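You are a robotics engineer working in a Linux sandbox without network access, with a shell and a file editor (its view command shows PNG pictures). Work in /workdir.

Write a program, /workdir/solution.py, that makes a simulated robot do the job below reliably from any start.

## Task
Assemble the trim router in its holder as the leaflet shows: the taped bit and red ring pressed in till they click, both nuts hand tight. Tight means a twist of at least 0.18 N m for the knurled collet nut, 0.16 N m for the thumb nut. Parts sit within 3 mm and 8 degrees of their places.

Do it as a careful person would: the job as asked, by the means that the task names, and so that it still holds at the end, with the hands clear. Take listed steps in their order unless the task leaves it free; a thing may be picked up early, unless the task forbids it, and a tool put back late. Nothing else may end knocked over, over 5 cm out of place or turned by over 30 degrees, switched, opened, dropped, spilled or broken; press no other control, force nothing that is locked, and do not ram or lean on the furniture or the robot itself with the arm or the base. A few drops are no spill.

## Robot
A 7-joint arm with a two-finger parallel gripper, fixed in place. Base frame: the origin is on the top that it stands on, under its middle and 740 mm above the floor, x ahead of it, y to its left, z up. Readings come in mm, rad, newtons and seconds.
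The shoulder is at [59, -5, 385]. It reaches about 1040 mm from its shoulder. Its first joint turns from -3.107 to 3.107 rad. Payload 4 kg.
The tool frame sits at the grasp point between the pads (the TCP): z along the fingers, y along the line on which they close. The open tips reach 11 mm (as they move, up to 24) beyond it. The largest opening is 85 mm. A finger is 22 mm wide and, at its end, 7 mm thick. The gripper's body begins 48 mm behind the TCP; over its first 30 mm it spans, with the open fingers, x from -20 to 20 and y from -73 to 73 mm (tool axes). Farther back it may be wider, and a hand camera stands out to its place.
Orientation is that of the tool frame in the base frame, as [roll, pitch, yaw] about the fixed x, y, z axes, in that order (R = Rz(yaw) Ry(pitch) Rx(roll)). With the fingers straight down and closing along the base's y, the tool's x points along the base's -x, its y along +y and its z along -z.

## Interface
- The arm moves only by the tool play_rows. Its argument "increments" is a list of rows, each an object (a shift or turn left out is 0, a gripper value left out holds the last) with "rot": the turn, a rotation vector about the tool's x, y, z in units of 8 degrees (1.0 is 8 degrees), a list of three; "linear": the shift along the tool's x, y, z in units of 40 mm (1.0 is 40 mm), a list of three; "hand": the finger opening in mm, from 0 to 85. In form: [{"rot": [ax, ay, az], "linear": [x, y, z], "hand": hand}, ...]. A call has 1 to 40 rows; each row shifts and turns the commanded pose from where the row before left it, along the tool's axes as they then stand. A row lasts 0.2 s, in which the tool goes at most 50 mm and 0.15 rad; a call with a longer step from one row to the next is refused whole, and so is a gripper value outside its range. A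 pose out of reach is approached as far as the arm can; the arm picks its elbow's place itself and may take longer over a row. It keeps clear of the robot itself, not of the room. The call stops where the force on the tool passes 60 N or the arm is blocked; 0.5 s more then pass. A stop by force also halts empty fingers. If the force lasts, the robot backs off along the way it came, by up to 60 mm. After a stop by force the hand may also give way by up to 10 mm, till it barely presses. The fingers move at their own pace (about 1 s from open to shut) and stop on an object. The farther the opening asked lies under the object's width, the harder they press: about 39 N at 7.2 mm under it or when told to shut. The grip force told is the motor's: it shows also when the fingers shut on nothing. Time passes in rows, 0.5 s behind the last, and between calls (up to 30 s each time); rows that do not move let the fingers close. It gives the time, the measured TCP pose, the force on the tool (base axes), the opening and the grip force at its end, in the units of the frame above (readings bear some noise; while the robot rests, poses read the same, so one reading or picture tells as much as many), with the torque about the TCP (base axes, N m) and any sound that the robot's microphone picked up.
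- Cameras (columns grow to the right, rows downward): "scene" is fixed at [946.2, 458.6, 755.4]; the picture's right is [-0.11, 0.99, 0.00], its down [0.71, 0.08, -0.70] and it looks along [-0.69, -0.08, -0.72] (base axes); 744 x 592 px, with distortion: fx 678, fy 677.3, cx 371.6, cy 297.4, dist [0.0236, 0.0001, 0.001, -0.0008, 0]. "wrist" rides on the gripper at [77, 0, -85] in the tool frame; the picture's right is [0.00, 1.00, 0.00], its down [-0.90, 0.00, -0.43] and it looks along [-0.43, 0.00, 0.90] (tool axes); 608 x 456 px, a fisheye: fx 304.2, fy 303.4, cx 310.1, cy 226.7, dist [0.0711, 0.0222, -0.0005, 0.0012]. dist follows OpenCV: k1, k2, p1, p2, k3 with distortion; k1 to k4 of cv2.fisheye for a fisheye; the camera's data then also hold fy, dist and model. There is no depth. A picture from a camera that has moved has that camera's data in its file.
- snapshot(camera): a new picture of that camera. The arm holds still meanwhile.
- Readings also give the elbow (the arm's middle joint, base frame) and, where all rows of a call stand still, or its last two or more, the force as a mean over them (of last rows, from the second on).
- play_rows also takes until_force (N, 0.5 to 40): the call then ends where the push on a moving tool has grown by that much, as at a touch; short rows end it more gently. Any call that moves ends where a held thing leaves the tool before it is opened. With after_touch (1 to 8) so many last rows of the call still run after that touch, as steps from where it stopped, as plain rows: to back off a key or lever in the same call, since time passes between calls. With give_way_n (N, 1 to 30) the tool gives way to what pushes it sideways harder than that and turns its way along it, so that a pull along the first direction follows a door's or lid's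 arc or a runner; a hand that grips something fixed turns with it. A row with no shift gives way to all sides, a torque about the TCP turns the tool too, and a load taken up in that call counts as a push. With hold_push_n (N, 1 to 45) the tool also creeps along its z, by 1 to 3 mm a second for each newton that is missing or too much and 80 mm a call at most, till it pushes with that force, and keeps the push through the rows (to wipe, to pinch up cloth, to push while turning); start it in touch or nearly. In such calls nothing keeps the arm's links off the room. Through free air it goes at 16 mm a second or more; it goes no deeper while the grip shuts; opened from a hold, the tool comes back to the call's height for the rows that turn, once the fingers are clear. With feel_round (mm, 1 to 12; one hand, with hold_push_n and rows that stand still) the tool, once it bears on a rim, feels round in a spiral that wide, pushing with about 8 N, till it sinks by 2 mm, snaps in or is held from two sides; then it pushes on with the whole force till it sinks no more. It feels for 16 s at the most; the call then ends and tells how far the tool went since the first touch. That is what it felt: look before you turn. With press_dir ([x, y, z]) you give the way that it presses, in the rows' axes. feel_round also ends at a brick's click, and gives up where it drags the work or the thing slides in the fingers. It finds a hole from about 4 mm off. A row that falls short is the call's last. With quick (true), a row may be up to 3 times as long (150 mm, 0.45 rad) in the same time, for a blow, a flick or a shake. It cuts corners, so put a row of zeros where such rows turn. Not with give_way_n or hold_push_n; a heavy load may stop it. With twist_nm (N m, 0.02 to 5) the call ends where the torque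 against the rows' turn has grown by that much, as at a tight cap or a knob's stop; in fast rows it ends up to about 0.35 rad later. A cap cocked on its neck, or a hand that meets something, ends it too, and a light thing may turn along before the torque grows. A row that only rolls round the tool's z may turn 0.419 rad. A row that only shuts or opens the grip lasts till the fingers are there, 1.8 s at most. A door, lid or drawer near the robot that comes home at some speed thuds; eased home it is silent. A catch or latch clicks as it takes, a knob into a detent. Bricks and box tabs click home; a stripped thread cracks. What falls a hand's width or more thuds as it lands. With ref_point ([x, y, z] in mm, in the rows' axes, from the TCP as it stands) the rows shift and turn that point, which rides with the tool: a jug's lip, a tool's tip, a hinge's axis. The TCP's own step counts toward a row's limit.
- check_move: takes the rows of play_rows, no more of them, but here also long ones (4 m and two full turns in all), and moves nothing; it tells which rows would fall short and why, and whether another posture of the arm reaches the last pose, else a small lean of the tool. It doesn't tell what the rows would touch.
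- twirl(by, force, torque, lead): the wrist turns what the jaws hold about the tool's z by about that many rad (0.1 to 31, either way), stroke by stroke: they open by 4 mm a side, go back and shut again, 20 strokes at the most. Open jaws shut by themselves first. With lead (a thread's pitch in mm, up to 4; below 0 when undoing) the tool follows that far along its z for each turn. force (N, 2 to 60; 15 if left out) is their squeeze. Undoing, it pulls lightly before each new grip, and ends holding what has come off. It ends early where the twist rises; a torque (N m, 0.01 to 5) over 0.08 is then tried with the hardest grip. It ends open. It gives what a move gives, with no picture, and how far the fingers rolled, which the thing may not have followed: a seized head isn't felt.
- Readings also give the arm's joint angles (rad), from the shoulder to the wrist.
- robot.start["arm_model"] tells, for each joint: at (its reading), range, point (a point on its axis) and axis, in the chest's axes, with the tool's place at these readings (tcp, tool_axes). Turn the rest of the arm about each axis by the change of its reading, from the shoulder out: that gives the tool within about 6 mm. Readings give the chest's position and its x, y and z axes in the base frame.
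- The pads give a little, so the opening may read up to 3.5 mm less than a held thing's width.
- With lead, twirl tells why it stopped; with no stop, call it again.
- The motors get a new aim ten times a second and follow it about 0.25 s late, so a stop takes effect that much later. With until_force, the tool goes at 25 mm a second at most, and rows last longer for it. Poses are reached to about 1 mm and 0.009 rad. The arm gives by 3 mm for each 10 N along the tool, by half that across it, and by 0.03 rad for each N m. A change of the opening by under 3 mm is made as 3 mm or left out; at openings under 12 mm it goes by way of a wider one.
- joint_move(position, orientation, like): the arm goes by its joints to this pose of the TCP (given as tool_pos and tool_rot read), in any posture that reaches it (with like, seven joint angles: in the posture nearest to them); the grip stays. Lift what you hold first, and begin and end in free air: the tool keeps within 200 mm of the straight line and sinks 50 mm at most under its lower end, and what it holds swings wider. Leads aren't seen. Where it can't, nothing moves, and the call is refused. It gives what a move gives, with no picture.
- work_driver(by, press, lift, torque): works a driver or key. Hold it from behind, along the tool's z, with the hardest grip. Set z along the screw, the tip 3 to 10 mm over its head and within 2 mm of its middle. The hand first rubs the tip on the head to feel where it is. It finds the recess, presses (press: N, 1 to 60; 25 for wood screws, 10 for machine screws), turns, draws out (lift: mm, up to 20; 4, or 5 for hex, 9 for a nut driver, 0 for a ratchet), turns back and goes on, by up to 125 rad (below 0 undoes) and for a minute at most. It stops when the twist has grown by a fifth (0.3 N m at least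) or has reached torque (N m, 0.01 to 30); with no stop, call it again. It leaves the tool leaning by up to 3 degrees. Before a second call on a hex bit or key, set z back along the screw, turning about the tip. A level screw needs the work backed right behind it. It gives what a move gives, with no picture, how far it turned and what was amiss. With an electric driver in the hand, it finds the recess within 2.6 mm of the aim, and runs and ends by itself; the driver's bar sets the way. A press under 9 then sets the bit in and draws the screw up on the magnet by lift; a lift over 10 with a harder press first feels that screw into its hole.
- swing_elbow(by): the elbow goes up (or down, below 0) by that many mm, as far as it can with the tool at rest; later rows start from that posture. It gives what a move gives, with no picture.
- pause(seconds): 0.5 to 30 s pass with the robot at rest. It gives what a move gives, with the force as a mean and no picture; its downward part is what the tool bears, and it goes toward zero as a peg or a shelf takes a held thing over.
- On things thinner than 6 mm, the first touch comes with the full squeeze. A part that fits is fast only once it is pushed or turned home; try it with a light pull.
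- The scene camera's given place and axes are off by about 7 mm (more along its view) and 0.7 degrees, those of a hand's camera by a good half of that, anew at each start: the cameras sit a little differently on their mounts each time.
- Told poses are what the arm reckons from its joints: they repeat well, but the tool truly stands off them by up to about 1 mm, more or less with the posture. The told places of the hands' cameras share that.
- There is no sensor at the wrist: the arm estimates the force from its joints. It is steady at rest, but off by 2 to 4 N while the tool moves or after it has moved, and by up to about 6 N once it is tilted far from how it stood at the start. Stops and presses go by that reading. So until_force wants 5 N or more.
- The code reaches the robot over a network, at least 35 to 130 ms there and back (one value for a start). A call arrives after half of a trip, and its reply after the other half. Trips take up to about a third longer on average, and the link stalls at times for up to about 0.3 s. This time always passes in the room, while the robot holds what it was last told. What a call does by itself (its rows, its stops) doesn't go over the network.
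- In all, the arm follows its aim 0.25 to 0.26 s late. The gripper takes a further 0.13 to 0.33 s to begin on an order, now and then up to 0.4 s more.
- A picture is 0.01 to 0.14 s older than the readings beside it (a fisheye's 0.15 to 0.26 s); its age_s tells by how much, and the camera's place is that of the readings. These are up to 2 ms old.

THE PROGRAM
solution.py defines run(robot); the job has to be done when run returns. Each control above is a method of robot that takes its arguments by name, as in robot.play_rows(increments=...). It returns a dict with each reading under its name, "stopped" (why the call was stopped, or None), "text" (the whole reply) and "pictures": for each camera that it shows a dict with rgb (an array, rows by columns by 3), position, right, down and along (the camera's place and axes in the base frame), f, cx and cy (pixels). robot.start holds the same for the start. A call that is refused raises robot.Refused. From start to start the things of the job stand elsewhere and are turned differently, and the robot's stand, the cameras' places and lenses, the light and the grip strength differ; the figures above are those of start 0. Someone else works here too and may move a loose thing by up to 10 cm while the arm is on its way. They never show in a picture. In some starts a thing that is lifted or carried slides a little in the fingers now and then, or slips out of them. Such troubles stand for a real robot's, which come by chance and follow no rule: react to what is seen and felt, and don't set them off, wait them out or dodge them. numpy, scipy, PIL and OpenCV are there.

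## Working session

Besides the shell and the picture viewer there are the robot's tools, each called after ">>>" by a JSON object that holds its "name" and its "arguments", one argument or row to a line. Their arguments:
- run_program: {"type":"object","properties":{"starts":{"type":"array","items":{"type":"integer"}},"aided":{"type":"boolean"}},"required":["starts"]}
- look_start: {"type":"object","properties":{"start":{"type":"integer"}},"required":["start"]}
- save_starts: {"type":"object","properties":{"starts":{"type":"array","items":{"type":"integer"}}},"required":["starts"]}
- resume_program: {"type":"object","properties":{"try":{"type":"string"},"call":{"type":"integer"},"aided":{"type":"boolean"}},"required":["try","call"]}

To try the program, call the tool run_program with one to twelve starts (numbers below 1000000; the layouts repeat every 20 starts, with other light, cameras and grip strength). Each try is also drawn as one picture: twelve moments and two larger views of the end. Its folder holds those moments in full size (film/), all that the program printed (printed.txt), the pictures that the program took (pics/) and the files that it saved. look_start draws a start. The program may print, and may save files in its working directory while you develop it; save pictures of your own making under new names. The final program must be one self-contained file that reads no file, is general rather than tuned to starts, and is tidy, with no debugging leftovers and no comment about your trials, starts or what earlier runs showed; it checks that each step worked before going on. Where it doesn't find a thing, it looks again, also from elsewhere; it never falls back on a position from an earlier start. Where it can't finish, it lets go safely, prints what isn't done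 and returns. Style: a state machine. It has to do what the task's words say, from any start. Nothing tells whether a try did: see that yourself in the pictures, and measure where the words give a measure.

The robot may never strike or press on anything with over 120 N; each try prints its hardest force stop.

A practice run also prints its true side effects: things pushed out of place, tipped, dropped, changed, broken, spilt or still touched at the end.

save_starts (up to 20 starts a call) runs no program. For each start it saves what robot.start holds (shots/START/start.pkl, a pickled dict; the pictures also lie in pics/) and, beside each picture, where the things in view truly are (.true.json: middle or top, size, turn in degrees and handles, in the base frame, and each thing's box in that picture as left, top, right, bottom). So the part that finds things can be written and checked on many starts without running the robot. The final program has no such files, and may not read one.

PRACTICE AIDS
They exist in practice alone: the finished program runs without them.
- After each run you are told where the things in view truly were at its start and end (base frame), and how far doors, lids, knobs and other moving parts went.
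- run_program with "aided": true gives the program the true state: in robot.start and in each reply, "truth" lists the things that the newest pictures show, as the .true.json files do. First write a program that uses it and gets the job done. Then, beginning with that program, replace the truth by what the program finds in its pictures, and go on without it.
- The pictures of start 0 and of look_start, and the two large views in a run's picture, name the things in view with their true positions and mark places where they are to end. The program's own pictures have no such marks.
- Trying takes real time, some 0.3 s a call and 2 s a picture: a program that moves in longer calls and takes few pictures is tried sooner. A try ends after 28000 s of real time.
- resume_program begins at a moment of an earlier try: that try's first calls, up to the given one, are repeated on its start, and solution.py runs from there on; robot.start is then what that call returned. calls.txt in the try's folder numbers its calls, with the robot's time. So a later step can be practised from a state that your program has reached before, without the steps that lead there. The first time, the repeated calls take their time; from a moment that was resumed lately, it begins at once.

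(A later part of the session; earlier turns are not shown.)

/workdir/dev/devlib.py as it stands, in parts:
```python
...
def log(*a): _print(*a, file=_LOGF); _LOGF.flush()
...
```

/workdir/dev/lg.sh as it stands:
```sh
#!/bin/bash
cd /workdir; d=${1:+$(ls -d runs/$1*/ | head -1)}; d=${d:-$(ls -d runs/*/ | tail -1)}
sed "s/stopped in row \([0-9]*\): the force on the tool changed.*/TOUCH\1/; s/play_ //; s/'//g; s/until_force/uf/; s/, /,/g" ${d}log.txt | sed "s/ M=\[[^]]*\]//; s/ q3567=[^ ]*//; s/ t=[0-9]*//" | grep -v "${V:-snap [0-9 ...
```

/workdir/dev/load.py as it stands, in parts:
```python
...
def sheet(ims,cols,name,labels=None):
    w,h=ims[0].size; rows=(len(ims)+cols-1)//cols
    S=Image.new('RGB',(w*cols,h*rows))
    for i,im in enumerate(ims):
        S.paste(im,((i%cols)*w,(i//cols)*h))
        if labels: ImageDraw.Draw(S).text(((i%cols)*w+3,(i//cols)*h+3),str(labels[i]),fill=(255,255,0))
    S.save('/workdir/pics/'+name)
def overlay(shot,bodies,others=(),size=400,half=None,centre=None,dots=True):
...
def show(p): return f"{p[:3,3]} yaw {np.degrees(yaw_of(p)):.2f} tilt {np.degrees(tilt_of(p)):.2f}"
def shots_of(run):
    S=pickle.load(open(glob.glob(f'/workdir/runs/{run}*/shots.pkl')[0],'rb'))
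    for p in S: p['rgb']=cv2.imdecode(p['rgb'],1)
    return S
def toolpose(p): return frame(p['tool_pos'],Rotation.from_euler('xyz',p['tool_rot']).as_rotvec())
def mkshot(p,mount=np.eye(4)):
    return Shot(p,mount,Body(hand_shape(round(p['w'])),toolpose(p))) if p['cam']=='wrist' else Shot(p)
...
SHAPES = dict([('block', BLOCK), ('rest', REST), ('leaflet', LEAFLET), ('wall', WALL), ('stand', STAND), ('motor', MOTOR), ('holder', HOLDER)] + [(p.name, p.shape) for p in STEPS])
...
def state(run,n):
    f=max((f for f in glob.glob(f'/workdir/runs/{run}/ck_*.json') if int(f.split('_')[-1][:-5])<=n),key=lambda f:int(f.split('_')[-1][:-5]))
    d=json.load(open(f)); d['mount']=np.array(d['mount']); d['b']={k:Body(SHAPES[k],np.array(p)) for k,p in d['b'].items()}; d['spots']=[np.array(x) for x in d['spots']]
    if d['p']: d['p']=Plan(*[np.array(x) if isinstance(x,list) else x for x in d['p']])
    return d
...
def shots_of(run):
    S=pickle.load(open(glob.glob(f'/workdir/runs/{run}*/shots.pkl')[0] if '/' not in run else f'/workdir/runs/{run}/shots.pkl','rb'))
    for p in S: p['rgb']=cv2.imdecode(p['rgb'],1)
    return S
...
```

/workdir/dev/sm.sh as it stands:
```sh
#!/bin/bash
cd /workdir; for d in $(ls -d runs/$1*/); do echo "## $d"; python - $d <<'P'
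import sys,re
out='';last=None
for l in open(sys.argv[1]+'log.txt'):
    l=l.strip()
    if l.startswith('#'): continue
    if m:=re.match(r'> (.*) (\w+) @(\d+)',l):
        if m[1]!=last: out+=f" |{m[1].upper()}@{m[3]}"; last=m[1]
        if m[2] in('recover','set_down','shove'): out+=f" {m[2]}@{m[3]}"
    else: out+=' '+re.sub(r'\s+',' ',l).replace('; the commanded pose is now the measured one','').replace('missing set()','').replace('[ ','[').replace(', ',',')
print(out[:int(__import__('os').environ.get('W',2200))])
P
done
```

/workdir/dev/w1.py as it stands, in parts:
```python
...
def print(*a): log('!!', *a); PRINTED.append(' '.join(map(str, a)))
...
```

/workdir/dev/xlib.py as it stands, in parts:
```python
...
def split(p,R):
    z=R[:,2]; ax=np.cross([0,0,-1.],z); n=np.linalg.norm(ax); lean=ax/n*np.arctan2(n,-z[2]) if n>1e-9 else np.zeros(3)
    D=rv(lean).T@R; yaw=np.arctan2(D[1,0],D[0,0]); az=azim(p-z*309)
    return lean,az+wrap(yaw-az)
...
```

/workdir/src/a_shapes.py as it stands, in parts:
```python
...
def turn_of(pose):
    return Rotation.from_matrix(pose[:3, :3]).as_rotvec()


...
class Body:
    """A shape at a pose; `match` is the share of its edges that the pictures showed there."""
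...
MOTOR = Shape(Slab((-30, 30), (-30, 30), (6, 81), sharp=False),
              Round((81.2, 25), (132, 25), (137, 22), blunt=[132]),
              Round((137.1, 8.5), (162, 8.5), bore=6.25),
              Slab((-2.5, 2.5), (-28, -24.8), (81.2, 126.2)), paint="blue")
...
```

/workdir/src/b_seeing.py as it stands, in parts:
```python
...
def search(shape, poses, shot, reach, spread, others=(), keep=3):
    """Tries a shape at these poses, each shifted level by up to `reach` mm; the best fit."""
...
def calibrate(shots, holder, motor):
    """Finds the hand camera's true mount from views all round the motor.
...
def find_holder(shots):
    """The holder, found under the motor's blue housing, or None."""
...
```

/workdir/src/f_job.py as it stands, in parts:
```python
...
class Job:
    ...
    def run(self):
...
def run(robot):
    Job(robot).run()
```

```bash
cd /workdir; W=1500 dev/sm.sh 020
```

```text
## runs/020_start0/
 |COLLET@0  m0.82 (0.4,z-0.4,a0,m0.82) |COLLET NUT@44 m0.97 (0.2,z3.8,a0,m0.82) (0.1,z-0.4,a1,m0.74) |BIT@81 m0.60 (0.9,z11.4,a1,m0.74) (0.6,z0.2,a0,m0.77) |COLLAR@124 m0.89 (0.0,z-0.2,a2,m0.80) |BASE@149 m0.70 (0.6,z-0.4,a1,m0.73) |SOLE PLATE@173 m0.81 (0.2,z0.4,a2,m0.65) |RING@197 m0.91 l8 set_down@208 m0.96 (0.5,z1.7,a2,m0.90) (0.4,z-0.1,a1,m0.89) |FENCE@255 m0.91 (0.4,z-0.4,a1,m0.93) |THUMB NUT@279 m0.91 r2 l0 set_down@290 m0.92 (0.5,z6.1,a1,m0.75) (array([-0.61,-0.27,-0.2 ]),np.float64(0.015792712516050897),np.float64(0.2101070595330912)) T[[313.0,499.0,209.0] y-99 t1] !! thumb nut,inspect: it does not sit in its place recover@335 m0.91 r4 CALLS 8 (1.5,z-0.6,a1,m0.70) (0.7,z0.2,a1,m0.70) |@375 !! The router is assembled.
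## runs/020_start1/
 |COLLET@0  m0.85 r3 l0 set_down@32 m0.84 (0.7,z-0.4,a0,m0.72) |COLLET NUT@62 m0.96 (0.2,z3.3,a0,m0.81) (0.2,z-0.7,a0,m0.79) |BIT@99 m0.63 r2 l8 = grip 33 shift [-0.45 0.23 1.6 ] pitch -0.4 m 0.21 true [-1.4 -5.9 -0.8] t 84 84 T[[361.0,-270.0,42.0] y179 t84] !! bit,pick: it has shifted in the fingers recover@110 set_down@110 m0.58 l0 set_down@127 m0.63 (0.5,z12.6,a0,m0.70) (0.9,z0.1,a1,m0.67) |COLLAR@174 m0.76 l8 set_down@186 m0.76 (0.3,z-0.1,a1,m0.84) |BASE@218 T[[506.0,-569.0,59.0] y142 t0] !! base,find: it was not in its place recover@221 m0.70 l8 set_down@242 m0.59 T[[554.0,-337.0,59.0] y172 t0] !! base,pick: the fingers missed it recover@259 m0.63 T[[554.0,-337.0,59.0] y172 t0] !! base,pick: the fingers missed it recover@273 m0.66 T[[554.0,-337.0,59.0] y172 t0] !! base,pick: the fingers missed it recover@287 m0.65 T[[554.0,-337.0,59.0] y172 t0] !! base,pick: the fingers missed it recover@301 m0.73 T[[554.0,-337.0,59.0] y172 t0] !! base,pick: the fingers missed it recover@315 m0.70 T[[554.0,-337.0,59.0] y172 t0] !! base,pick: the fingers missed it recover@329 m0.72 T[[554.0,-337.0,59.0] y172 t0] !! base,pick: the fingers missed it recover@343 m0.75 T[[554.0,-337.0,59.0] y172 t0] !! base,pick: the fingers missed it recover@359 m0.69 T[[554.0,-337.0,59.0] y172 t0] !! base,pick: the fingers missed it recover@375 m0.73 T[[554.0,-337.0,59.0] y172 t0] !! base,pick: the fingers missed it !! Not done: base,sole plate,ring,fence,thumb nut
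## runs/020_start12/
 |COLLET@0  m0.90 r2 l8 set_down@33 m0.92 (0.3,z-0.1,a1,m0.84) |COLLET NUT@63 m0.96 r7 l8 set_down@74 T[[574.0,119.0,45.0] y14 t180] !! collet nut,set_down: the move ended early (stopped in row 30: the held thing left the tool) recover@75 T[[574.0,119.0,45.0] y14 t180] !! collet nut,find: it was not in its place recover@116 T[[574.0,119.0,45.0] y14 t180] !! collet nut,find: it was not in its place recover@131 T[[574.0,119.0,45.0] y14 t180] !! collet nut,find: it was not in its place recover@146 T[[574.0,119.0,45.0] y14 t180] !! collet nut,find: it was not in its place recover@161 T[[574.0,119.0,45.0] y14 t180] !! collet nut,find: it was not in its place recover@176 T[[574.0,119.0,45.0] y14 t180] !! collet nut,find: it was not in its place recover@209 T[[574.0,119.0,45.0] y14 t180] !! collet nut,find: it was not in its place recover@218 T[[574.0,119.0,45.0] y14 t180] !! collet nut,find: it was not in its place recover@227 T[[574.0,119.0,45.0] y14 t180] !! collet nut,find: it was not in its place recover@242 T[[574.0,119.0,45.0] y14 t180] !! collet nut,find: it was not in its place !! Not done: collet nut,bit,collar,base,sole plate,ring,fence,thumb nut
## runs/020_start14/
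 |COLLET@0  m0.84 (0.8,z-0.8,a1,m0.59) |COLLET NUT@45 m0.96 (0.2,z3.2,a1,m0.72) (0.3,z-0.6,a1,m0.69) |BIT@82 m0.52 r2 (0.6,z11.2,a1,m0.60) (0.1,z-0.5,a0,m0.60) |COLLAR@127 m0.63 (0.2,z0.1,a1,m0.72) |BASE@151 m0.65 (1.2,z-0.2,a1,m0.64) |SOLE PLATE@175 m0.76 (0.6,z-0.2,a1,m0.67) |RING@199 m0.82 l8 set_down@210 m0.92 (0.4,z1.7,a2,m0.86) (0.1,z0.3,a2,m0.85) |FENCE@260 m0.80 l26 set_down@271 m0.85 (0.5,z-0.1,a1,m0.72) |THUMB NUT@301 m0.79 l8 = grip 82 shift [0.06 0.01 0.5 ] pitch 0.7 m 0.44 true [-0.3 -0.4 0.7] t 0 0 set_down@312 m0.65 (0.5,z5.5,a0,m0.70) (array([0.13,-0.28,2.09]),np.float64(0.0021784253283994477),np.float64(0.17076607269011332)) T[[383.0,500.0,209.0] y142 t1] !! thumb nut,inspect: it does not sit in its place recover@357 m0.88 r5 CALLS 10 (1.0,z-0.5,a1,m0.72) (0.1,z-0.1,a1,m0.68) |@399 !! The router is assembled.
## runs/020_start2/
 |COLLET@0  m0.84 r2 l14 set_down@31 m0.85 (0.2,z-0.8,a1,m0.76) |COLLET NUT@61 m0.91 (0.3,z2.9,a1,m0.76) (0.2,z-0.5,a0,m0.78) |BIT@98 m0.47 r3 T[[322.0,-263.0,6.0] y-56 t84] !! bit,pick: the move ended early (stopped in row 3: the held thing left the tool) recover@108 m0.59 r3 T[[270.0,-245.0,6.0] y-179 t84] !! bit,pick: the move ended early (stopped in row 3: the held thing left the tool) recover@127 m0.50 r0 l0 shove@139 m0.58 r6 l0 = grip 45 shift [0.01 0.2 -1.75] pitch 2.0 m 0.76 true [-0.3 0.7 -0.5] t 82 84 set_down@160 m0.53 T[[272.0,-338.0,6.0] y-92 t84] !! bit,carry: the move ended early (stopped in row 18: the held thing left the tool) recover@178 m0.53 l0 set_down@198 m0.48 ERR2 = grip 57 shift [-0.04 0.14 -0.38] pitch 0.6 m 0.79 true [0.6 -1.3 -2. ] t 84 84 CALLS 14 (1.3,z11.2,a1,m0.73) (1.1,z-0.2,a1,m0.65) |COLLAR@258 m0.75 (0.1,z0.4,a1,m0.82) |BASE@282 m0.70 l8 T[[596.0,-492.0,59.0] y159 t0] !! base,pick: the move ended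 early (stopped in row 3: the held thing left the tool) recover@292 m0.76 l8 T[[616.0,-498.0,59.0] y161 t1] !! base,pick: the move ended early (stopped in row 3: the held thing left the tool) recover@311 m0.78 l8 set_down@331 m0.70 (1.0,z-0.7,a1,m0.73) |SOLE PLATE@361 m0.81 (0.7,z0.4,a2,m0.65) |RING@385 m0.95 (0.6,z1.1,a3,m0.87) (0.5,z0.1,a2,m0.87) |FENCE@426 m0.73 = grip 110 shift [-0.7 -0.17 2.57] pitch -0.0 m 0.88 true [0.5 0.6 2.2] t 0 0 (0.8,z0.2,a1,m0.88) |THUMB NUT@450 m0.91 (0.8,z5.7,a0,m0.73) (0.7,z0.1,a1,m0.69) |@489 !! The router is asse
## runs/020_start3/
 |COLLET@0  m0.78 (0.5,z0.1,a1,m0.77) |COLLET NUT@44 m0.93 (0.1,z3.9,a1,m0.83) (0.1,z-0.0,a0,m0.82) |BIT@81 m0.53 l0 set_down@92 m0.50 r4 = grip 34 shift [0.1 -0. -0.2] pitch 0.3 m 0.77 true [1.3 -1.2 -0.9] t 0 0 (0.5,z12.1,a0,m0.75) (0.8,z0.3,a0,m0.68) |COLLAR@145 m0.70 (0.3,z0.7,a1,m0.82) |BASE@169 m0.78 (0.3,z-0.1,a1,m0.80) |SOLE PLATE@193 m0.84 l8 set_down@204 m0.80 (0.4,z0.1,a1,m0.71) |RING@234 m0.85 l20 set_down@245 m0.92 (0.4,z1.1,a1,m0.90) (0.7,z0.7,a1,m0.87) |FENCE@294 m0.72 l20 = grip 78 shift [-0.87 0.11 1.33] pitch -1.1 m 0.73 true [-0.1 0.4 0.1] t 0 0 set_down@305 m0.93 (0.7,z-0.4,a0,m0.86) |THUMB NUT@335 m0.93 (1.0,z6.4,a1,m0.75) (array([-0.39,0.05,2.12]),np.float64(0.011244879209073091),np.float64(0.2327468030796719)) T[[382.0,502.0,208.0] y-62 t1] !! thumb nut,inspect: it does not sit in its place recover@378 m0.88 ERR3 r6 = grip 97 shift [0.29 0.1 1.93] pitch -1.0 m 0.61 true [-0.9 -0.3 3. ] t 1 1 (0.5,z-0.2,a1,m0.69) (array([0.82,-0.47,1.31]),np.float64(0.016639636932891378),np.float64(0.23712332308186887)) T[[382.0,500.0,209.0] y-84 t1] !! thumb nut,inspect: it does not sit in its place recover@414 m0.82 ERR2 r5 = grip 107 shift [-0.11 -0.15 0.76] pitch -0.4 m 0.66 true [-1.3 -0.7 1.8] t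 1 1 = grip 108 shift [0.08 -0.16 0.83] pitch 0.0 m 0.65 true [-1.8 -0.2 1.8] t 1 1 (1.8,z-0.2,a1,m0.71) (array([-0.18,-0.46,1.22]),np.float64(0.02369650559839081),np.float64(0.18328603846080835)) T[[384.0,499.0,209.0] y-85 t1] !! thumb nut,inspect: it does not sit in its pl
## runs/020_start6/
 |COLLET@0  m0.76 r3 l0 set_down@32 m0.91 (0.2,z-0.5,a1,m0.81) |COLLET NUT@62 m0.98 T[[404.0,168.0,9.0] y-54 t180] !! collet nut,carry: the move ended early (stopped in row 4: the held thing left the tool) recover@74 m0.65 r0 l0 shove@85 m0.64 ERR39 r0 l0 shove@97 m0.68 ERR57 r0 l0 shove@109 m0.73 ERR77 r0 l15 shove@121 m0.56 ERR61 r0 l0 shove@133 m0.70 ERR79 r0 l15 shove@145 m0.57 r0 l0 shove@157 m0.70 ERR21 r0 l15 shove@169 m0.53 r0 l0 shove@181 m0.69 r0 l15 shove@194 m0.61 ERR22 r0 l0 shove@207 m0.72 r0 l15 shove@220 m0.60 r0 l0 shove@232 m0.64 r0 l0 shove@244 m0.70 ERR22 r0 l0 shove@256 m0.64 r0 l0 shove@268 m0.70 ERR21 r0 l0 shove@280 m0.58 r0 l0 shove@292 m0.68 r0 l0 shove@304 m0.68 r0 l0 !! Not done: collet nut,bit,collar,base,sole plate,ring,fence,thumb nut
## runs/020_start9/
 |COLLET@0 T[[199.0,189.0,12.0] y113 t0] !! collet,survey: the pictures of the motor don't agree recover@20 T[[199.0,189.0,12.0] y113 t0] !! collet,survey: the pictures of the motor don't agree recover@41  m0.79 r2 l14 set_down@75 m0.80 (0.1,z0.2,a1,m0.80) |COLLET NUT@106 m0.98 (0.2,z3.0,a0,m0.79) (0.1,z-0.1,a1,m0.74) |BIT@143 m0.56 r2 l0 set_down@154 m0.55 = grip 56 shift [-0.07 0.03 -0.75] pitch 1.3 m 0.79 true [0.9 -0.6 -1.8] t 84 84 T[[390.0,226.0,6.0] y179 t84] !! bit,carry: the move ended early (stopped in row 4: the held thing left the tool) recover@172 m0.46 ERR5 l0 = grip 62 shift [0.23 -0.01 6.11] pitch -2.2 m 0.33 true [-2.2 0.7 0.2] t 84 84 T[[386.0,225.0,41.0] y60 t84] !! bit,pick: it has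 shifted in the fingers recover@193 set_down@193 m0.50 r5 = grip 65 shift [1.15 0.02 -0.18] pitch 4.4 m 0.90 true [1.8 -0.3 -1.9] t 84 84 = grip 67 shift [0.09 0.04 -0.43] pitch 0.8 m 0.80 true [1.4 -1.4 -0.9] t 3 0 (0.3,z12.8,a1,m0.68) (1.1,z0.9,a0,m0.74) |COLLAR@239 m0.74 (0.4,z0.3,a1,m0.82) |BASE@264 m0.80 = grip 82 shift [-0.93 0.05 6.73] pitch -0.9 m 0.53 true [-0.1 0.9 6.1] t 1 0 (1.0,z-0.5,a1,m0.67) |SOLE PLATE@288 m0.81 (0.4,z0.1,a2,m0.61) |RING@312 m0.93 (0.3,z1.7,a2,m0.85) (0.1,z0.3,a3,m0.88) |FENCE@352 m0.84 l26 set_down@363 m0.74 (0.3,z0.3,a1,m0.91) |THUMB NUT@393 m0.95 (1.4,z5.8,a1,m0.73) (0.6,z-0.0,a0,m0.75) |@432 !! The router is assembled.
```

```bash
cd /workdir/dev; cat > v3.py <<'P'
exec(open('load.py').read())
# v3.py run:call:name ...   overlays the believed body at the checkpoint at/after the call on the last shots before it
ims=[];lab=[]
for a in sys.argv[1:]:
    run,n,name,*k=a.split(':'); n=int(n); k=int(k[0]) if k else 1; name=name.replace('_',' ')
    st=state(run,n); S=[p for p in shots_of(run+'/.') if p['n']<=n][-k:]
    b=st['b'].get(name) or Body(SHAPES[name],toolpose(S[-1])@np.array(st['load']))
    for p in S:
        sh=mkshot(p,st['mount']); ims.append(overlay(sh,[b],[x for x in st['b'].values() if x is not b],size=330,half=b.shape.radius*float(os.environ.get('H',1.5)),dots=not os.environ.get('N'))); lab.append(f"{run[4:]} #{p['n']} {name}")
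sheet(ims,min(4,len(ims)),'v.png',lab)
P
python v3.py 020_start0:335:thumb_nut:2 020_start3:378:thumb_nut:2 020_start1:259:base:2 020_start1:110:bit:2
```

```text
(no output)
```

View /workdir/pics/v.png

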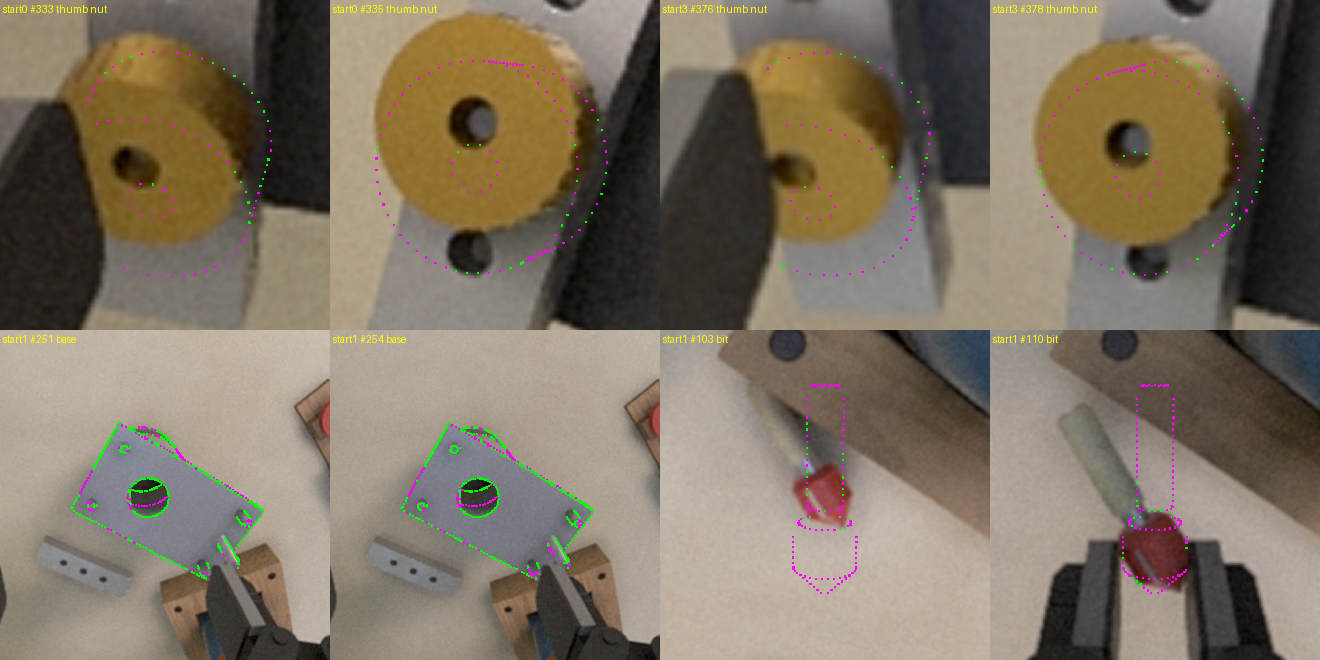

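```bash
cd /workdir; dev/lg.sh 020_start1 | grep -A14 "base pick @251"; dev/lg.sh 020_start2 | grep -B7 -A2 "left the tool;" | cut -c1-200 | head -60
```

```text
> base pick @251
  #252 swing {by: 200} p=[582.3,-320.6,164.9] F=[1.2,0.8,-0.9] w=85.2/0.0  {out of reach,approached as far as the arm can: row 1}
  #253 {n: 23} p=[582.3,-320.6,164.9] F=[1.3,0.8,-0.9] w=85.2/0.1  {out of reach,approached as far as the arm can: row 3 (row 3: joint 7 at its end (1 is at the shoulder); short by 2.0 mm and 0.122 rad)}
  #255 {n: 1,hand: 72.0} p=[582.3,-320.6,164.9] F=[1.3,0.7,-1.0] w=72.4/0.0  
  #256 {n: 17} p=[582.3,-320.6,164.9] F=[1.2,0.9,-0.9] w=72.4/0.0  {out of reach,approached as far as the arm can: row 1 (row 1: joint 7 at its end (1 is at the shoulder); short by 2.0 mm and 0.122 rad)}
  #257 {uf: 6.0,n: 19} p=[582.3,-320.6,164.9] F=[1.1,0.9,-1.2] w=72.4/0.0  {out of reach,approached as far as the arm can: row 1 (row 1: joint 7 at its end (1 is at the shoulder); short by 4.0 mm and 0.122 rad)}
  #258 {uf: 6.0,n: 20} p=[583.3,-318.9,164.9] F=[1.0,0.5,-0.8] w=72.0/0.1  {out of reach,approached as far as the arm can: row 1 (row 1: joint 7 at its end (1 is at the shoulder); short by 4.0 mm and 0.105 rad)}
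  #259 {n: 1,hand: 49.0} p=[583.3,-319.0,164.8] F=[0.8,0.5,-0.6] w=49.2/0.0  
T[[554.0,-337.0,59.0] y172 t0]
!! base,pick: the fingers missed it
> base recover @259
  #260 {n: 1,hand: 72.0} p=[583.3,-319.0,164.8] F=[1.0,0.5,-0.6] w=72.0/0.0  
  #261 {n: 3} p=[584.2,-317.3,184.7] F=[2.6,-0.8,-1.3] w=72.0/0.0  {out of reach,approached as far as the arm can: row 2 (row 2: joint 7 at its end (1 is at the shoulder); short by 20.0 mm and 0.017 rad)}
> base find @261
  #262 swing {by: 200} p=[584.3,-316.9,185.0] F=[2.1,-0.6,-1.7] w=72.0/0.0  {out of reach,approached as far as the arm can: row 1}
> bit pick @100
  #101 {n: 31} p=[336.1,-244.3,62.0] F=[0.6,0.0,0.9] w=85.3/0.1  
  #103 {n: 1,hand: 27.6} p=[336.1,-244.3,61.9] F=[0.4,0.1,0.9] w=27.3/0.1  
  #104 {n: 2} p=[335.4,-244.5,44.3] F=[0.9,0.1,0.9] w=27.3/0.1  
  #105 {uf: 6.0,n: 5} p=[335.8,-244.4,31.0] F=[1.3,0.4,1.0] w=27.3/0.1  
  #106 {uf: 6.0,n: 2} p=[336.1,-244.5,27.8] F=[0.7,-0.4,-0.3] w=27.3/0.1  
  #107 {n: 1,hand: 4.6} p=[336.0,-244.5,27.8] F=[0.8,-0.2,-0.9] w=13.7/27.5  
  #108 {n: 3} p=[335.2,-244.4,62.5] F=[1.9,1.8,0.0] w=4.8/0.1 stopped in row 3: the held thing left the tool; the commanded pose is now the measured one 
T[[322.0,-263.0,6.0] y-56 t84]
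!! bit,pick: the move ended early (stopped in row 3: the held thing left the tool; the commanded pose is now the measured one)
> bit recover @108
  #109 {n: 1,hand: 27.6} p=[335.3,-244.4,62.4] F=[2.0,1.9,0.0] w=27.5/0.1  
--
> bit pick @119
  #120 {n: 23} p=[333.9,-245.8,61.3] F=[0.9,1.5,0.8] w=85.3/0.1  
  #122 {n: 1,hand: 27.6} p=[334.0,-245.8,61.5] F=[1.0,1.5,0.8] w=27.9/0.1  
  #123 {n: 2} p=[334.8,-246.1,44.9] F=[0.0,1.0,-1.0] w=27.9/0.0  
  #124 {uf: 6.0,n: 5} p=[335.0,-245.5,31.4] F=[1.0,1.2,1.6] w=27.9/0.0  
  #125 {uf: 6.0,n: 2} p=[334.8,-245.6,28.3] F=[1.0,1.7,-1.2] w=27.9/0.1  
  #126 {n: 1,hand: 4.6} p=[334.9,-245.6,27.4] F=[0.9,0.5,0.8] w=13.7/29.0  
  #127 {n: 3} p=[334.2,-245.6,62.3] F=[0.1,-0.2,0.5] w=4.4/0.0 stopped in row 3: the held thing left the tool; the commanded pose is now the measured one 
T[[270.0,-245.0,6.0] y-179 t84]
!! bit,pick: the move ended early (stopped in row 3: the held thing left the tool; the commanded pose is now the measured one)
> bit recover @127
  #128 {n: 1,hand: 27.6} p=[334.2,-245.6,62.2] F=[0.2,-0.1,0.3] w=27.5/0.0  
--
  #171 {n: 1,hand: 27.6} p=[287.1,-403.5,61.4] F=[-0.2,3.4,1.0] w=27.3/0.1  
  #172 {n: 2} p=[288.0,-402.8,44.3] F=[-1.1,2.8,-0.1] w=27.3/0.1  
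  #173 {uf: 6.0,n: 5} p=[287.7,-402.7,29.9] F=[0.0,2.0,0.8] w=27.3/0.0  
  #174 {uf: 6.0,n: 2} p=[287.9,-403.0,27.0] F=[0.9,2.8,1.7] w=27.3/0.0  
  #175 {n: 1,hand: 4.6} p=[287.9,-403.0,27.2] F=[0.9,2.7,1.7] w=13.7/27.9  
  #176 {n: 3} p=[287.7,-403.1,62.3] F=[-0.4,1.9,-0.1] w=13.7/27.7  
> bit carry @177
  #178 {n: 31} p=[356.4,-353.1,226.5] F=[0.3,1.9,-1.0] w=4.8/0.1 stopped in row 18: the held thing left the tool; the commanded pose is now the measured one {heard: thud}
T[[272.0,-338.0,6.0] y-92 t84]
!! bit,carry: the move ended early (stopped in row 18: the held thing left the tool; the commanded pose is now the measured one)
> bit recover @178
  #179 {n: 1,hand: 27.6} p=[356.2,-353.2,226.7] F=[-1.3,2.3,0.2] w=27.5/0.0  
--
> base pick @284
  #285 {n: 17} p=[593.1,-496.9,156.7] F=[-0.1,0.7,-0.5] w=85.3/0.0  
  #287 {n: 1,hand: 72.0} p=[593.2,-496.9,156.8] F=[0.0,0.8,-0.4] w=72.5/0.0  
  #288 {n: 2} p=[592.8,-496.5,140.8] F=[-0.1,0.6,-0.6] w=72.5/0.0  
  #289 {uf: 6.0,n: 12} p=[592.8,-496.7,97.2] F=[-0.9,0.9,-0.2] w=72.5/0.0  
  #290 {uf: 6.0,n: 2} p=[593.1,-496.6,94.5] F=[1.0,0.6,-1.4] w=72.5/0.0  
  #291 {n: 1,hand: 49.0} p=[593.2,-496.6,94.9] F=[0.6,1.0,-1.1] w=58.0/29.6  
  #292 {n: 3} p=[593.5,-497.0,129.9] F=[-2.5,1.8,-0.6] w=49.1/0.0 stopped in row 3: the held thing left the tool; the commanded pose is now the measured one 
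T[[596.0,-492.0,59.0] y159 t0]
!! base,pick: the move ended early (stopped in row 3: the held thing left the tool; the commanded pose is now the measured one)
> base recover @292
  #293 {n: 1,hand: 72.0} p=[593.5,-497.0,129.9] F=[-2.5,1.8,-0.5] w=72.5/0.0  
--
> base pick @303
  #304 {n: 13} p=[600.6,-494.3,156.7] F=[-0.8,0.6,-0.2] w=85.3/0.0  
  #306 {n: 1,hand: 72.0} p=[600.6,-494.3,156.7] F=[-0.8,0.6,-0.1] w=72.5/0.1  
  #307 {n: 2} p=[600.2,-495.0,139.3] F=[-2.2,1.5,0.5] w=72.5/0.0  
  #308 {uf: 6.0,n: 12} p=[600.7,-494.8,97.7] F=[-0.3,0.5,-2.1] w=72.5/0.0  
  #309 {uf: 6.0,n: 2} p=[600.9,-494.9,94.4] F=[-1.4,0.1,-2.5] w=72.5/0.0  
  #310 {n: 1,hand: 49.0} p=[601.0,-494.9,94.7] F=[-1.4,0.8,-2.2] w=58.0/29.2  
  #311 {n: 3} p=[601.4,-495.2,130.3] F=[-1.8,-0.1,-1.0] w=49.1/0.1 stopped in row 3: the held thing left the tool; the commanded pose is now the measured one 
```

```bash
cd /workdir; grep -v snap runs/020_start1/log.txt | sed -n '/base find @218/,/base pick @251/p' | sed "s/ M=\[[^]]*\]//; s/ F=\[[^]]*\]//; s/'//g; s/, /,/g" | cut -c1-210; grep -c "out of reach" runs/020*/log.txt; grep -c swing runs/020*/log.txt; for f in runs/020*/log.txt; do grep -o "q3567=[-0-9.,]*" $f | cut -d= -f2 | awk -F, '{a=$1<0?-$1:$1; if(a>m)m=a; b=$2<0?-$2:$2; if(b>n)n=b; c=$4<0?-$4:$4; if(c>o)o=c} END{print m,n,o}'; done; cat kin.py | head -40
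```

```text
> base find @218
  #219 swing {by: 200} t=504 p=[406.2,-255.1,227.2] w=85.2/0.1 q3567=2.1,1.8,-2.0,-3.1  {out of reach,approached as far as the arm can: row 1}
  #220 play_ {n: 14} t=505 p=[406.8,-258.1,227.1] w=85.2/0.1 q3567=2.1,1.8,-2.0,-3.1  {out of reach,approached as far as the arm can: row 3 (row 3: joint 6,7 at its end (1 is at the shoulder); short by 33.0 mm 
T[[506.0,-569.0,59.0] y142 t0]
!! base,find: it was not in its place
> base recover @221
> base find @221
  #222 swing {by: 200} t=506 p=[406.9,-257.8,227.1] w=85.2/0.1 q3567=2.1,1.8,-2.0,-3.1  {out of reach,approached as far as the arm can: row 1}
  #223 play_ {n: 14} t=508 p=[406.9,-261.8,227.1] w=85.2/0.0 q3567=2.1,1.8,-2.0,-3.1  {out of reach,approached as far as the arm can: row 3 (row 3: joint 6,7 at its end (1 is at the shoulder); short by 31.0 mm 
  #225 swing {by: 200} t=508 p=[406.8,-261.7,227.1] w=85.2/0.0 q3567=2.1,1.8,-2.0,-3.1  {out of reach,approached as far as the arm can: row 1}
  #226 play_ {n: 14} t=512 p=[467.3,-522.9,250.4] w=85.2/0.2 q3567=1.6,1.7,-1.8,-2.7  
  #228 play_ {n: 19} t=516 p=[483.2,-511.6,243.1] w=85.2/0.1 q3567=1.7,1.6,-1.5,-1.2  
  #230 swing {by: 200} t=521 p=[483.2,-512.1,243.5] w=85.2/0.0 q3567=0.4,2.7,-0.9,-1.6  {out of reach,approached as far as the arm can: row 1}
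  #231 play_ {n: 27} t=526 p=[520.2,-512.7,198.7] w=85.2/0.1 q3567=1.7,1.6,-1.7,-3.1  {out of reach,approached as far as the arm can: row 18 (row 18: joint 7 at its end (1 is at the shoulder); short by 4.0 mm a
m0.70 l8
> base pick @232
  #233 swing {by: 200} t=528 p=[520.4,-512.9,199.4] w=85.2/0.1 q3567=1.6,1.7,-1.7,-3.1  {out of reach,approached as far as the arm can: row 1}
  #234 play_ {n: 11} t=530 p=[509.3,-572.8,156.9] w=85.2/0.1 q3567=1.6,1.6,-1.6,-2.5  
  #236 play_ {n: 1,hand: 72.0} t=532 p=[509.3,-572.8,156.9] w=72.0/0.0 q3567=1.6,1.6,-1.6,-2.5  
  #237 play_ {n: 2} t=533 p=[509.4,-572.2,140.1] w=72.0/0.0 q3567=1.5,1.6,-1.5,-2.5  
  #238 play_ {until_force: 6.0,n: 12} t=536 p=[509.7,-572.7,96.3] w=72.0/0.0 q3567=1.5,1.6,-1.5,-2.5  
  #239 play_ {until_force: 6.0,n: 2} t=537 p=[509.5,-573.0,94.0] w=72.0/0.0 q3567=1.5,1.6,-1.5,-2.5  
  #240 play_ {n: 1,hand: 49.0} t=538 p=[509.5,-573.0,94.0] w=58.0/40.0 q3567=1.5,1.6,-1.5,-2.5  
  #241 play_ {n: 3} t=540 p=[509.9,-572.6,128.1] w=58.0/40.0 q3567=1.5,1.6,-1.5,-2.5  
> base set_down @242
  #243 play_ {n: 18} t=544 p=[558.2,-338.1,118.4] w=58.0/40.2 q3567=1.5,1.6,-1.5,-1.8  
  #244 play_ {n: 2} t=545 p=[558.3,-338.1,108.3] w=58.0/40.3 q3567=1.5,1.6,-1.5,-1.8  
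  #245 play_ {until_force: 6.0,n: 11} t=548 p=[558.7,-338.2,93.8] w=58.0/40.2 q3567=1.5,1.5,-1.5,-1.8 stopped in row 11: the force on the tool changed by as much as was asked; the commanded pose now lies on the
  #246 play_ {n: 1,hand: 72.0} t=549 p=[558.7,-338.2,93.7] w=72.0/0.1 q3567=1.5,1.5,-1.5,-1.8  
  #247 play_ {n: 3} t=550 p=[558.6,-338.1,150.8] w=72.0/0.1 q3567=1.6,1.6,-1.6,-1.8  
> base find @247
  #248 swing {by: 200} t=553 p=[558.7,-338.4,150.7] w=72.4/0.1 q3567=0.3,2.7,-0.8,-2.3  
  #249 play_ {n: 25} t=557 p=[582.4,-320.7,164.6] w=72.0/0.0 q3567=1.6,1.7,-1.6,-3.1  {out of reach,approached as far as the arm can: row 12 (row 12: joint 7 at its end (1 is at the shoulder); short by 4.0 mm a
  #250 play_ {n: 1,hand: 85.0} t=558 p=[582.3,-320.6,164.9] w=85.2/0.1 q3567=1.6,1.7,-1.6,-3.1  
m0.59
> base pick @251
runs/020_start0/log.txt:1
runs/020_start1/log.txt:97
runs/020_start12/log.txt:2
runs/020_start14/log.txt:2
runs/020_start2/log.txt:3
runs/020_start3/log.txt:1
runs/020_start6/log.txt:4
runs/020_start9/log.txt:6
runs/020_start0/log.txt:1
runs/020_start1/log.txt:28
runs/020_start12/log.txt:2
runs/020_start14/log.txt:1
runs/020_start2/log.txt:3
runs/020_start3/log.txt:1
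runs/020_start6/log.txt:4
runs/020_start9/log.txt:6
0.9 0.9 2.4
2.1 2.7 3.1
1.2 0.9 2.5
1.0 0.8 2.3
1.3 1.3 2.4
1 0.8 2.3
1.0 1.3 2.5
1.1 1.1 3.1
import numpy as np, pickle
from scipy.spatial.transform import Rotation as Ro
d=pickle.load(open('shots/0/start.pkl','rb'))
for s in (0,1,4):
    d=pickle.load(open(f'shots/{s}/start.pkl','rb'))
    print(d['arm_model'])
```

```bash
cd /workdir; python kin.py | head -1 | cut -c1-1500; grep -h "q3567" runs/020_start1/log.txt | head -170 | sed "s/ {.*t=/ /; s/ F=.*q3567=/ /; s/ stopped.*//; s/play_ //" | awk '{k=$NF; if(k!=p) printf "%s ", $1 ":" k; p=k}' | cut -c1-3000; echo; grep -h "out of reach" runs/020_start{0,12,14,2,3,6,9}/log.txt | grep -v swing | cut -c1-300
```

```text
{'at': [-0.17401, 0.28693, -0.80093, 1.78844, 0.22585, 1.16152, 2.44329], 'range': [[-3.05433, 3.05433], [-2.19911, 2.19911], [-3.05433, 3.05433], [0.03491, 2.53073], [-3.05433, 3.05433], [-2.04204, 2.04204], [-3.05433, 3.05433]], 'point': [[60.0, 0.0, -128.3], [59.1, -5.3, 0.0], [116.6, -21.9, 201.8], [171.7, -27.1, 404.9], [314.7, 100.7, 322.9], [389.1, 163.1, 280.6], [389.0, 162.8, 113.2]], 'axis': [[0.0, 0.0, 1.0], [0.1732, 0.9849, 0.0], [-0.2787, 0.049, -0.9591], [-0.5577, 0.8048, 0.2032], [-0.7032, -0.5881, 0.3994], [-0.6423, 0.7665, -0.0022], [-0.0002, 0.0027, 1.0]], 'slides': [False, False, False, False, False, False, False], 'tcp': [389.0, 162.4, -28.9], 'tool_axes': [[-1.0, 0.0008, -0.0002], [0.0008, 1.0, -0.0027], [0.0002, -0.0027, -1.0]]}
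#1:0.0,-0.0,0.9,-2.4 #3:-0.2,0.1,1.1,-1.6 #5:-0.4,0.3,1.2,-0.7 #7:-0.7,0.5,1.3,0.2 #9:-1.1,0.6,1.2,0.9 #11:1'} #12:-0.7,0.2,1.0,2.2 #14:-0.3,0.2,0.8,1.6 #16:0.0,-0.0,0.8,0.5 #18:0.3,-0.2,0.7,-0.5 #20:0.7,-0.5,0.8,-1.4 #22:-0.2,0.3,0.5,1.2 #24:0.2,-0.4,0.5,-0.4 #27:0.2,-0.4,0.4,-0.4 #31:0.2,-0.3,0.5,-0.4 #33:0.1,-0.2,0.7,0.3 #34:0.1,-0.2,0.6,0.3 #37:0.1,-0.2,0.7,0.3 #38:-0.1,0.1,0.7,1.0 #41:0.1,-0.2,0.7,0.1 #44:0.1,-0.2,0.6,0.1 #48:0.2,-0.2,0.7,0.1 #50:0.1,-0.1,0.8,0.1 #55:0.1,-0.1,0.7,0.1 #57:0.1,-0.1,0.8,0.1 #58:0.6,-0.5,0.8,-1.3 #61:0.5,-0.4,0.8,-1.1 #63:-0.0,-0.6,-0.0,-0.7 #65:0.0,0.5,-0.1,0.4 #68:0.1,0.5,-0.1,0.4 #69:0.1,0.5,-0.2,0.4 #72:0.1,0.5,-0.1,0.4 #74:-0.1,0.1,0.8,-0.1 #78:-0.1,0.1,0.7,-0.1 #81:-0.1,0.1,0.8,-0.1 #82:0.4,-0.3,0.8,-1.5 #85:0.3,-0.2,0.8,-1.5 #87:-0.4,0.3,0.8,0.7 #90:-0.4,0.3,0.7,0.7 #91:5} #93:2} #94:0.6,-0.4,0.8,-1.1 #95:0.6,-0.5,0.8,-1.3 #98:0.5,-0.3,0.8,-1.1 #100:0.1,-0.2,0.3,0.2 #102:-0.5,0.5,0.5,1.8 #105:-0.4,0.5,0.5,1.8 #107:-0.4,0.6,0.5,1.8 #109:-0.5,0.5,0.5,1.8 #111:-0.0,-0.1,0.0,0.2 #113:-0.0,-0.1,-0.0,0.2 #115:-0.0,-0.1,0.0,0.2 #116:0.0,-0.0,0.3,0.3 #119:0.6,-1.0,0.6,-1.6 #122:0.6,-1.1,0.6,-1.5 #123:0.6,-1.1,0.5,-1.5 #126:0.6,-1.0,0.6,-1.6 #128:-0.1,0.1,0.7,0.9 #129:-0.1,0.1,0.6,0.9 #132:-0.1,0.1,0.7,0.9 #133:-0.2,0.2,0.7,1.2 #136:0.2,0.3,1.6,0.7 #140:0.2,0.3,1.5,0.7 #142:0.2,0.3,1.5,0.6 #143:0.2,0.3,1.6,0.7 #145:-0.7,-0.4,0.9,2.1 #147:-0.6,-0.4,0.9,2.1 #150:-0.6,-0.4,0.8,2.1 #152:-0.7,-0.4,0.9,2.1 #153:0.5,-0.3,0.9,-1.4 #154:0.5,-0.4,0.9,-1.4 #156:0.4,-0.2,0.9,-1.2 #158:0.1,-0.0,0.9,0.0 #160:0.1,-0.0,0.8,0.0 #161:0.1,-0.1,0.8,0.0 #166:0.1,-0.1,0.8,0.1 #167:'snap'} #168:0.1,-0.1,0.8,0.0 #169:0.1,-0.0,0.9,0.0 #170:0.6,-0.4,0.9,-1.4 #173:0.4,-0.2,0.9,-1.2 #175:-0.0,-0.7,0.0,-1.6 #177:-0.6,1.4,0.3,1.0 #178:-0.5,1.8,0.4,0.7 #181:-0.6,1.9,0.4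,0.6 #182:-0.6,2.0,0.5,0.6 #185:-0.5,1.7,0.3,0.8 #187:-0.7,1.8,0.4,-0.6 #188:-0.7,1.8,0.5,-0.7 #189:-0.7,1.9,0.5,-0.7 #191:-0.7,1.8,0.4,-0.6 #192:1'} #193:0.4,1.9,-0.3,-2.5 #196:0.2,2.2,-0.2,-1.8 #199:0.1,2.2,-0.1,-1.8 #203:0.2,2.3,-0.2,-1.9 #205:0.7,2.7,-0.9,-1.9 #207:0.6,2.6,-0.8,-1.8 #209:0.6,2.6,-0.7,-1.8 #212:0.7,2.7,-0.9,-1.9 #213:rad)'} #214:2.1,1.8,-2.0,-3.1 #216:1'} #217:rad)'} #219:1'} #220:rad)'} #222:1'} #223:rad)'} #225:1'} #226:1.6,1.7,-1.8,-2.7 

  #95 play_ {'n': 31} t=267 p=[421.2, 372.0, 272.1] F=[1.1, 0.8, -1.2] M=[-0.24, 0.39, -0.22] w=13.6/35.9 q3567=0.2,0.1,2.0,0.4  {'out of reach, approached as far as the arm can': 'row 6 (row 6: joint 6 at its end (1 is at the shoulder); short by 4.0 mm and 0.0 rad)'}
```

```bash
cd /workdir/dev; cat > c1.py <<'P'
exec(open('load.py').read())
S=shots_of('020_start9/.')
print([(p['n'],p['cam'][0]) for p in S[:34]])
for lo,hi in ((1,20),(21,41),(42,62)):
    sh=[mkshot(p) for p in S if lo<=p['n']<=hi][:10]
    h=find_holder(sh[:1]); m=Body(MOTOR,h.pose); print(show(h.pose),len(sh))
    mount=calibrate(sh,h,m); print(show(h.pose),round(h.match,2),round(m.match,2),mount[:3,3],turn_of(mount)*1e3)
    if lo==1: sheet([overlay(s,[h,m],size=260,half=110) for s in sh],5,'v.png')
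P
python c1.py
```

```text
[(0, 's'), (0, 'w'), (2, 'w'), (4, 'w'), (6, 'w'), (8, 'w'), (10, 'w'), (12, 'w'), (14, 'w'), (16, 'w'), (18, 'w'), (20, 'w'), (22, 'w'), (25, 'w'), (27, 'w'), (29, 'w'), (31, 'w'), (33, 'w'), (35, 'w'), (37, 'w'), (39, 'w'), (41, 'w'), (43, 'w'), (46, 'w'), (48, 'w'), (50, 'w'), (52, 'w'), (55, 'w'), (57, 'w'), (59, 'w'), (61, 'w'), (63, 'w'), (66, 'w'), (68, 'w')]
[253.12 393.25  -0.  ] yaw 60.25 tilt 0.00 10
[271.39 392.04  -0.  ] yaw 56.38 tilt 0.00 0.24 0.69 [-3.93 -1.46 -5.95] [-3.12  3.91 -0.83]
[252.87 393.27   0.  ] yaw 60.34 tilt 0.00 10
[271.49 392.29   0.  ] yaw 56.21 tilt 0.00 0.23 0.7 [-4.1  -1.49 -5.75] [-3.19  4.53  1.1 ]Traceback (most recent call last):
  File "/workdir/dev/c1.py", line 6, in <module>
    h=find_holder(sh[:1]); m=Body(MOTOR,h.pose); print(show(h.pose),len(sh))
                                        ^^^^^^
AttributeError: 'NoneType' object has no attribute 'pose'
```

View /workdir/pics/v.png

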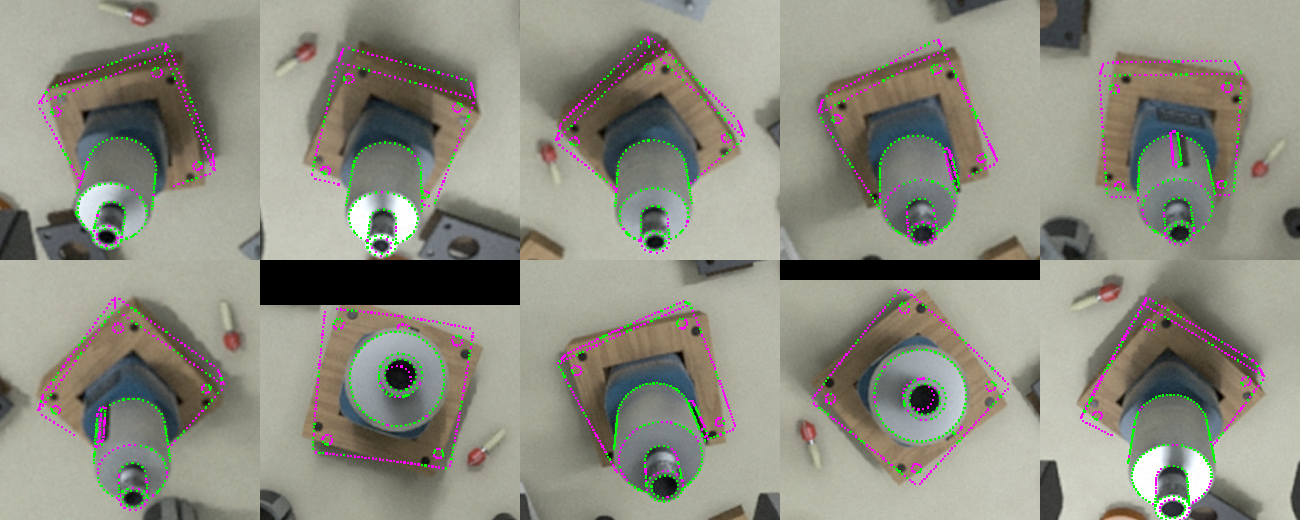

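```bash
cd /workdir; python - <<'P'
import re,glob
for f in sorted(glob.glob('runs/020*/log.txt')):
    cur=None;out=[]
    for l in open(f):
        if l.startswith('>'):
            cur=l.split()[-2]; 
            if cur in('press','tighten'): out.append('|'+l[2:].split(' @')[0])
        elif cur=='press' and "'n': 2}" in l and 'F=' in l:
            F=re.search(r'F=\[([^]]*)\]',l)[1].split(',')[2]; out.append(f"{float(F):.0f}"+('*' if 'snap' in l else ''))
        elif cur=='press' and 'snap\'' in l: out.append('*!')
        elif cur=='tighten' and 'twirl' in l:
            out.append(re.sub(r'.*q3567=\S+ ','',l.strip())[:0]+('T' if 'torque' in l.split('q3567')[1] else '-')+str(re.findall(r"rolled[^:]*': ([-0-9.]+)",l) or re.findall(r"\{'[^']*': ([-0-9.]+)",l.split('q3567')[1])).strip("[']"))
    print(f[9:17],*out)
P
grep -m3 twirl runs/020_start0/log.txt | cut -c1-420
```

```text
start0/l |collet nut tighten -12.008 T6.754 T0.192 |bit press -0 3 5 9 12 15 18 20 19* -3 |ring press -2 4 7 11 15 18 20* |thumb nut tighten -12.008 -12.008 -12.008 T1.972 T0.035 |thumb nut tighten T0.14 T0.209
start1/l |collet nut tighten -12.008 T6.824 T0.035 |bit press 0 2 6 9 13 17 14* -1
start12/
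start14/ |collet nut tighten -12.008 T7.086 T0.035 |bit press 0 4 4 8 11 14 16 19 21 20* 1 |ring press 1 5 8 11 16 19 22 26 29 31* |thumb nut tighten -12.008 -12.008 -12.008 T2.129 T0.035 |thumb nut tighten T0.209 T0.035
start2/l |collet nut tighten -12.008 T7.261 T0.506 |bit press -1 2 4 8 12 15 19 17* 1 |ring press -0 5 9 12 18 21 23* |thumb nut tighten -12.008 -12.008 -12.008 T1.99 T0.192
start3/l |collet nut tighten -12.008 T6.632 T0.035 |bit press 0 4 6 8 10 13 16 18 20 24 24* -1 |ring press 1 4 8 11 16 19 22 25 28* |thumb nut tighten -12.008 -12.008 -12.008 -1.693 -0.0 -0.0 -0.0 -0.0 -0.0 |thumb nut tighten T0.209 T0.035 |thumb nut tighten T0.035 T0.349 |thumb nut tighten T0.035 T0.349 |thumb nut tighten T0.035 T0.035
start6/l
start9/l |collet nut tighten -12.008 T6.807 T0.401 |bit press -0 4 8 10 13 11* -2 |ring press -1 3 7 11 17 19* |thumb nut tighten -12.008 -12.008 -12.008 T1.658 T0.035
  #73 twirl {'by': 12, 'force': 15, 'torque': 0.33999999999999997, 'lead': 1.0} t=188 p=[272.2, 463.2, 181.0] F=[1.1, 1.7, -1.9] M=[-0.18, 0.21, 0.07] w=38.4/0.0 q3567=0.1,-0.1,0.8,-1.5  {'fingers rolled': 12.008, 'strokes': 5}
  #74 twirl {'by': 12, 'force': 15, 'torque': 0.33999999999999997, 'lead': 1.0} t=231 p=[272.8, 463.1, 179.5] F=[0.6, 2.2, -1.4] M=[-0.29, 0.16, 0.17] w=38.4/0.1 q3567=0.1,-0.1,0.8,-1.3 the twist at the wrist rose to the torque asked for {'fingers rolled': 6.754, 'strokes': 5}
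  #75 twirl {'by': 12, 'force': 15, 'torque': 0.33999999999999997, 'lead': 1.0} t=244 p=[273.2, 462.3, 179.3] F=[0.1, 3.1, -1.2] M=[-0.42, 0.07, 0.05] w=38.4/0.1 q3567=0.2,-0.2,0.8,-1.7 the twist at the wrist rose to the torque asked for {'fingers rolled': 0.192, 'strokes': 2}
```

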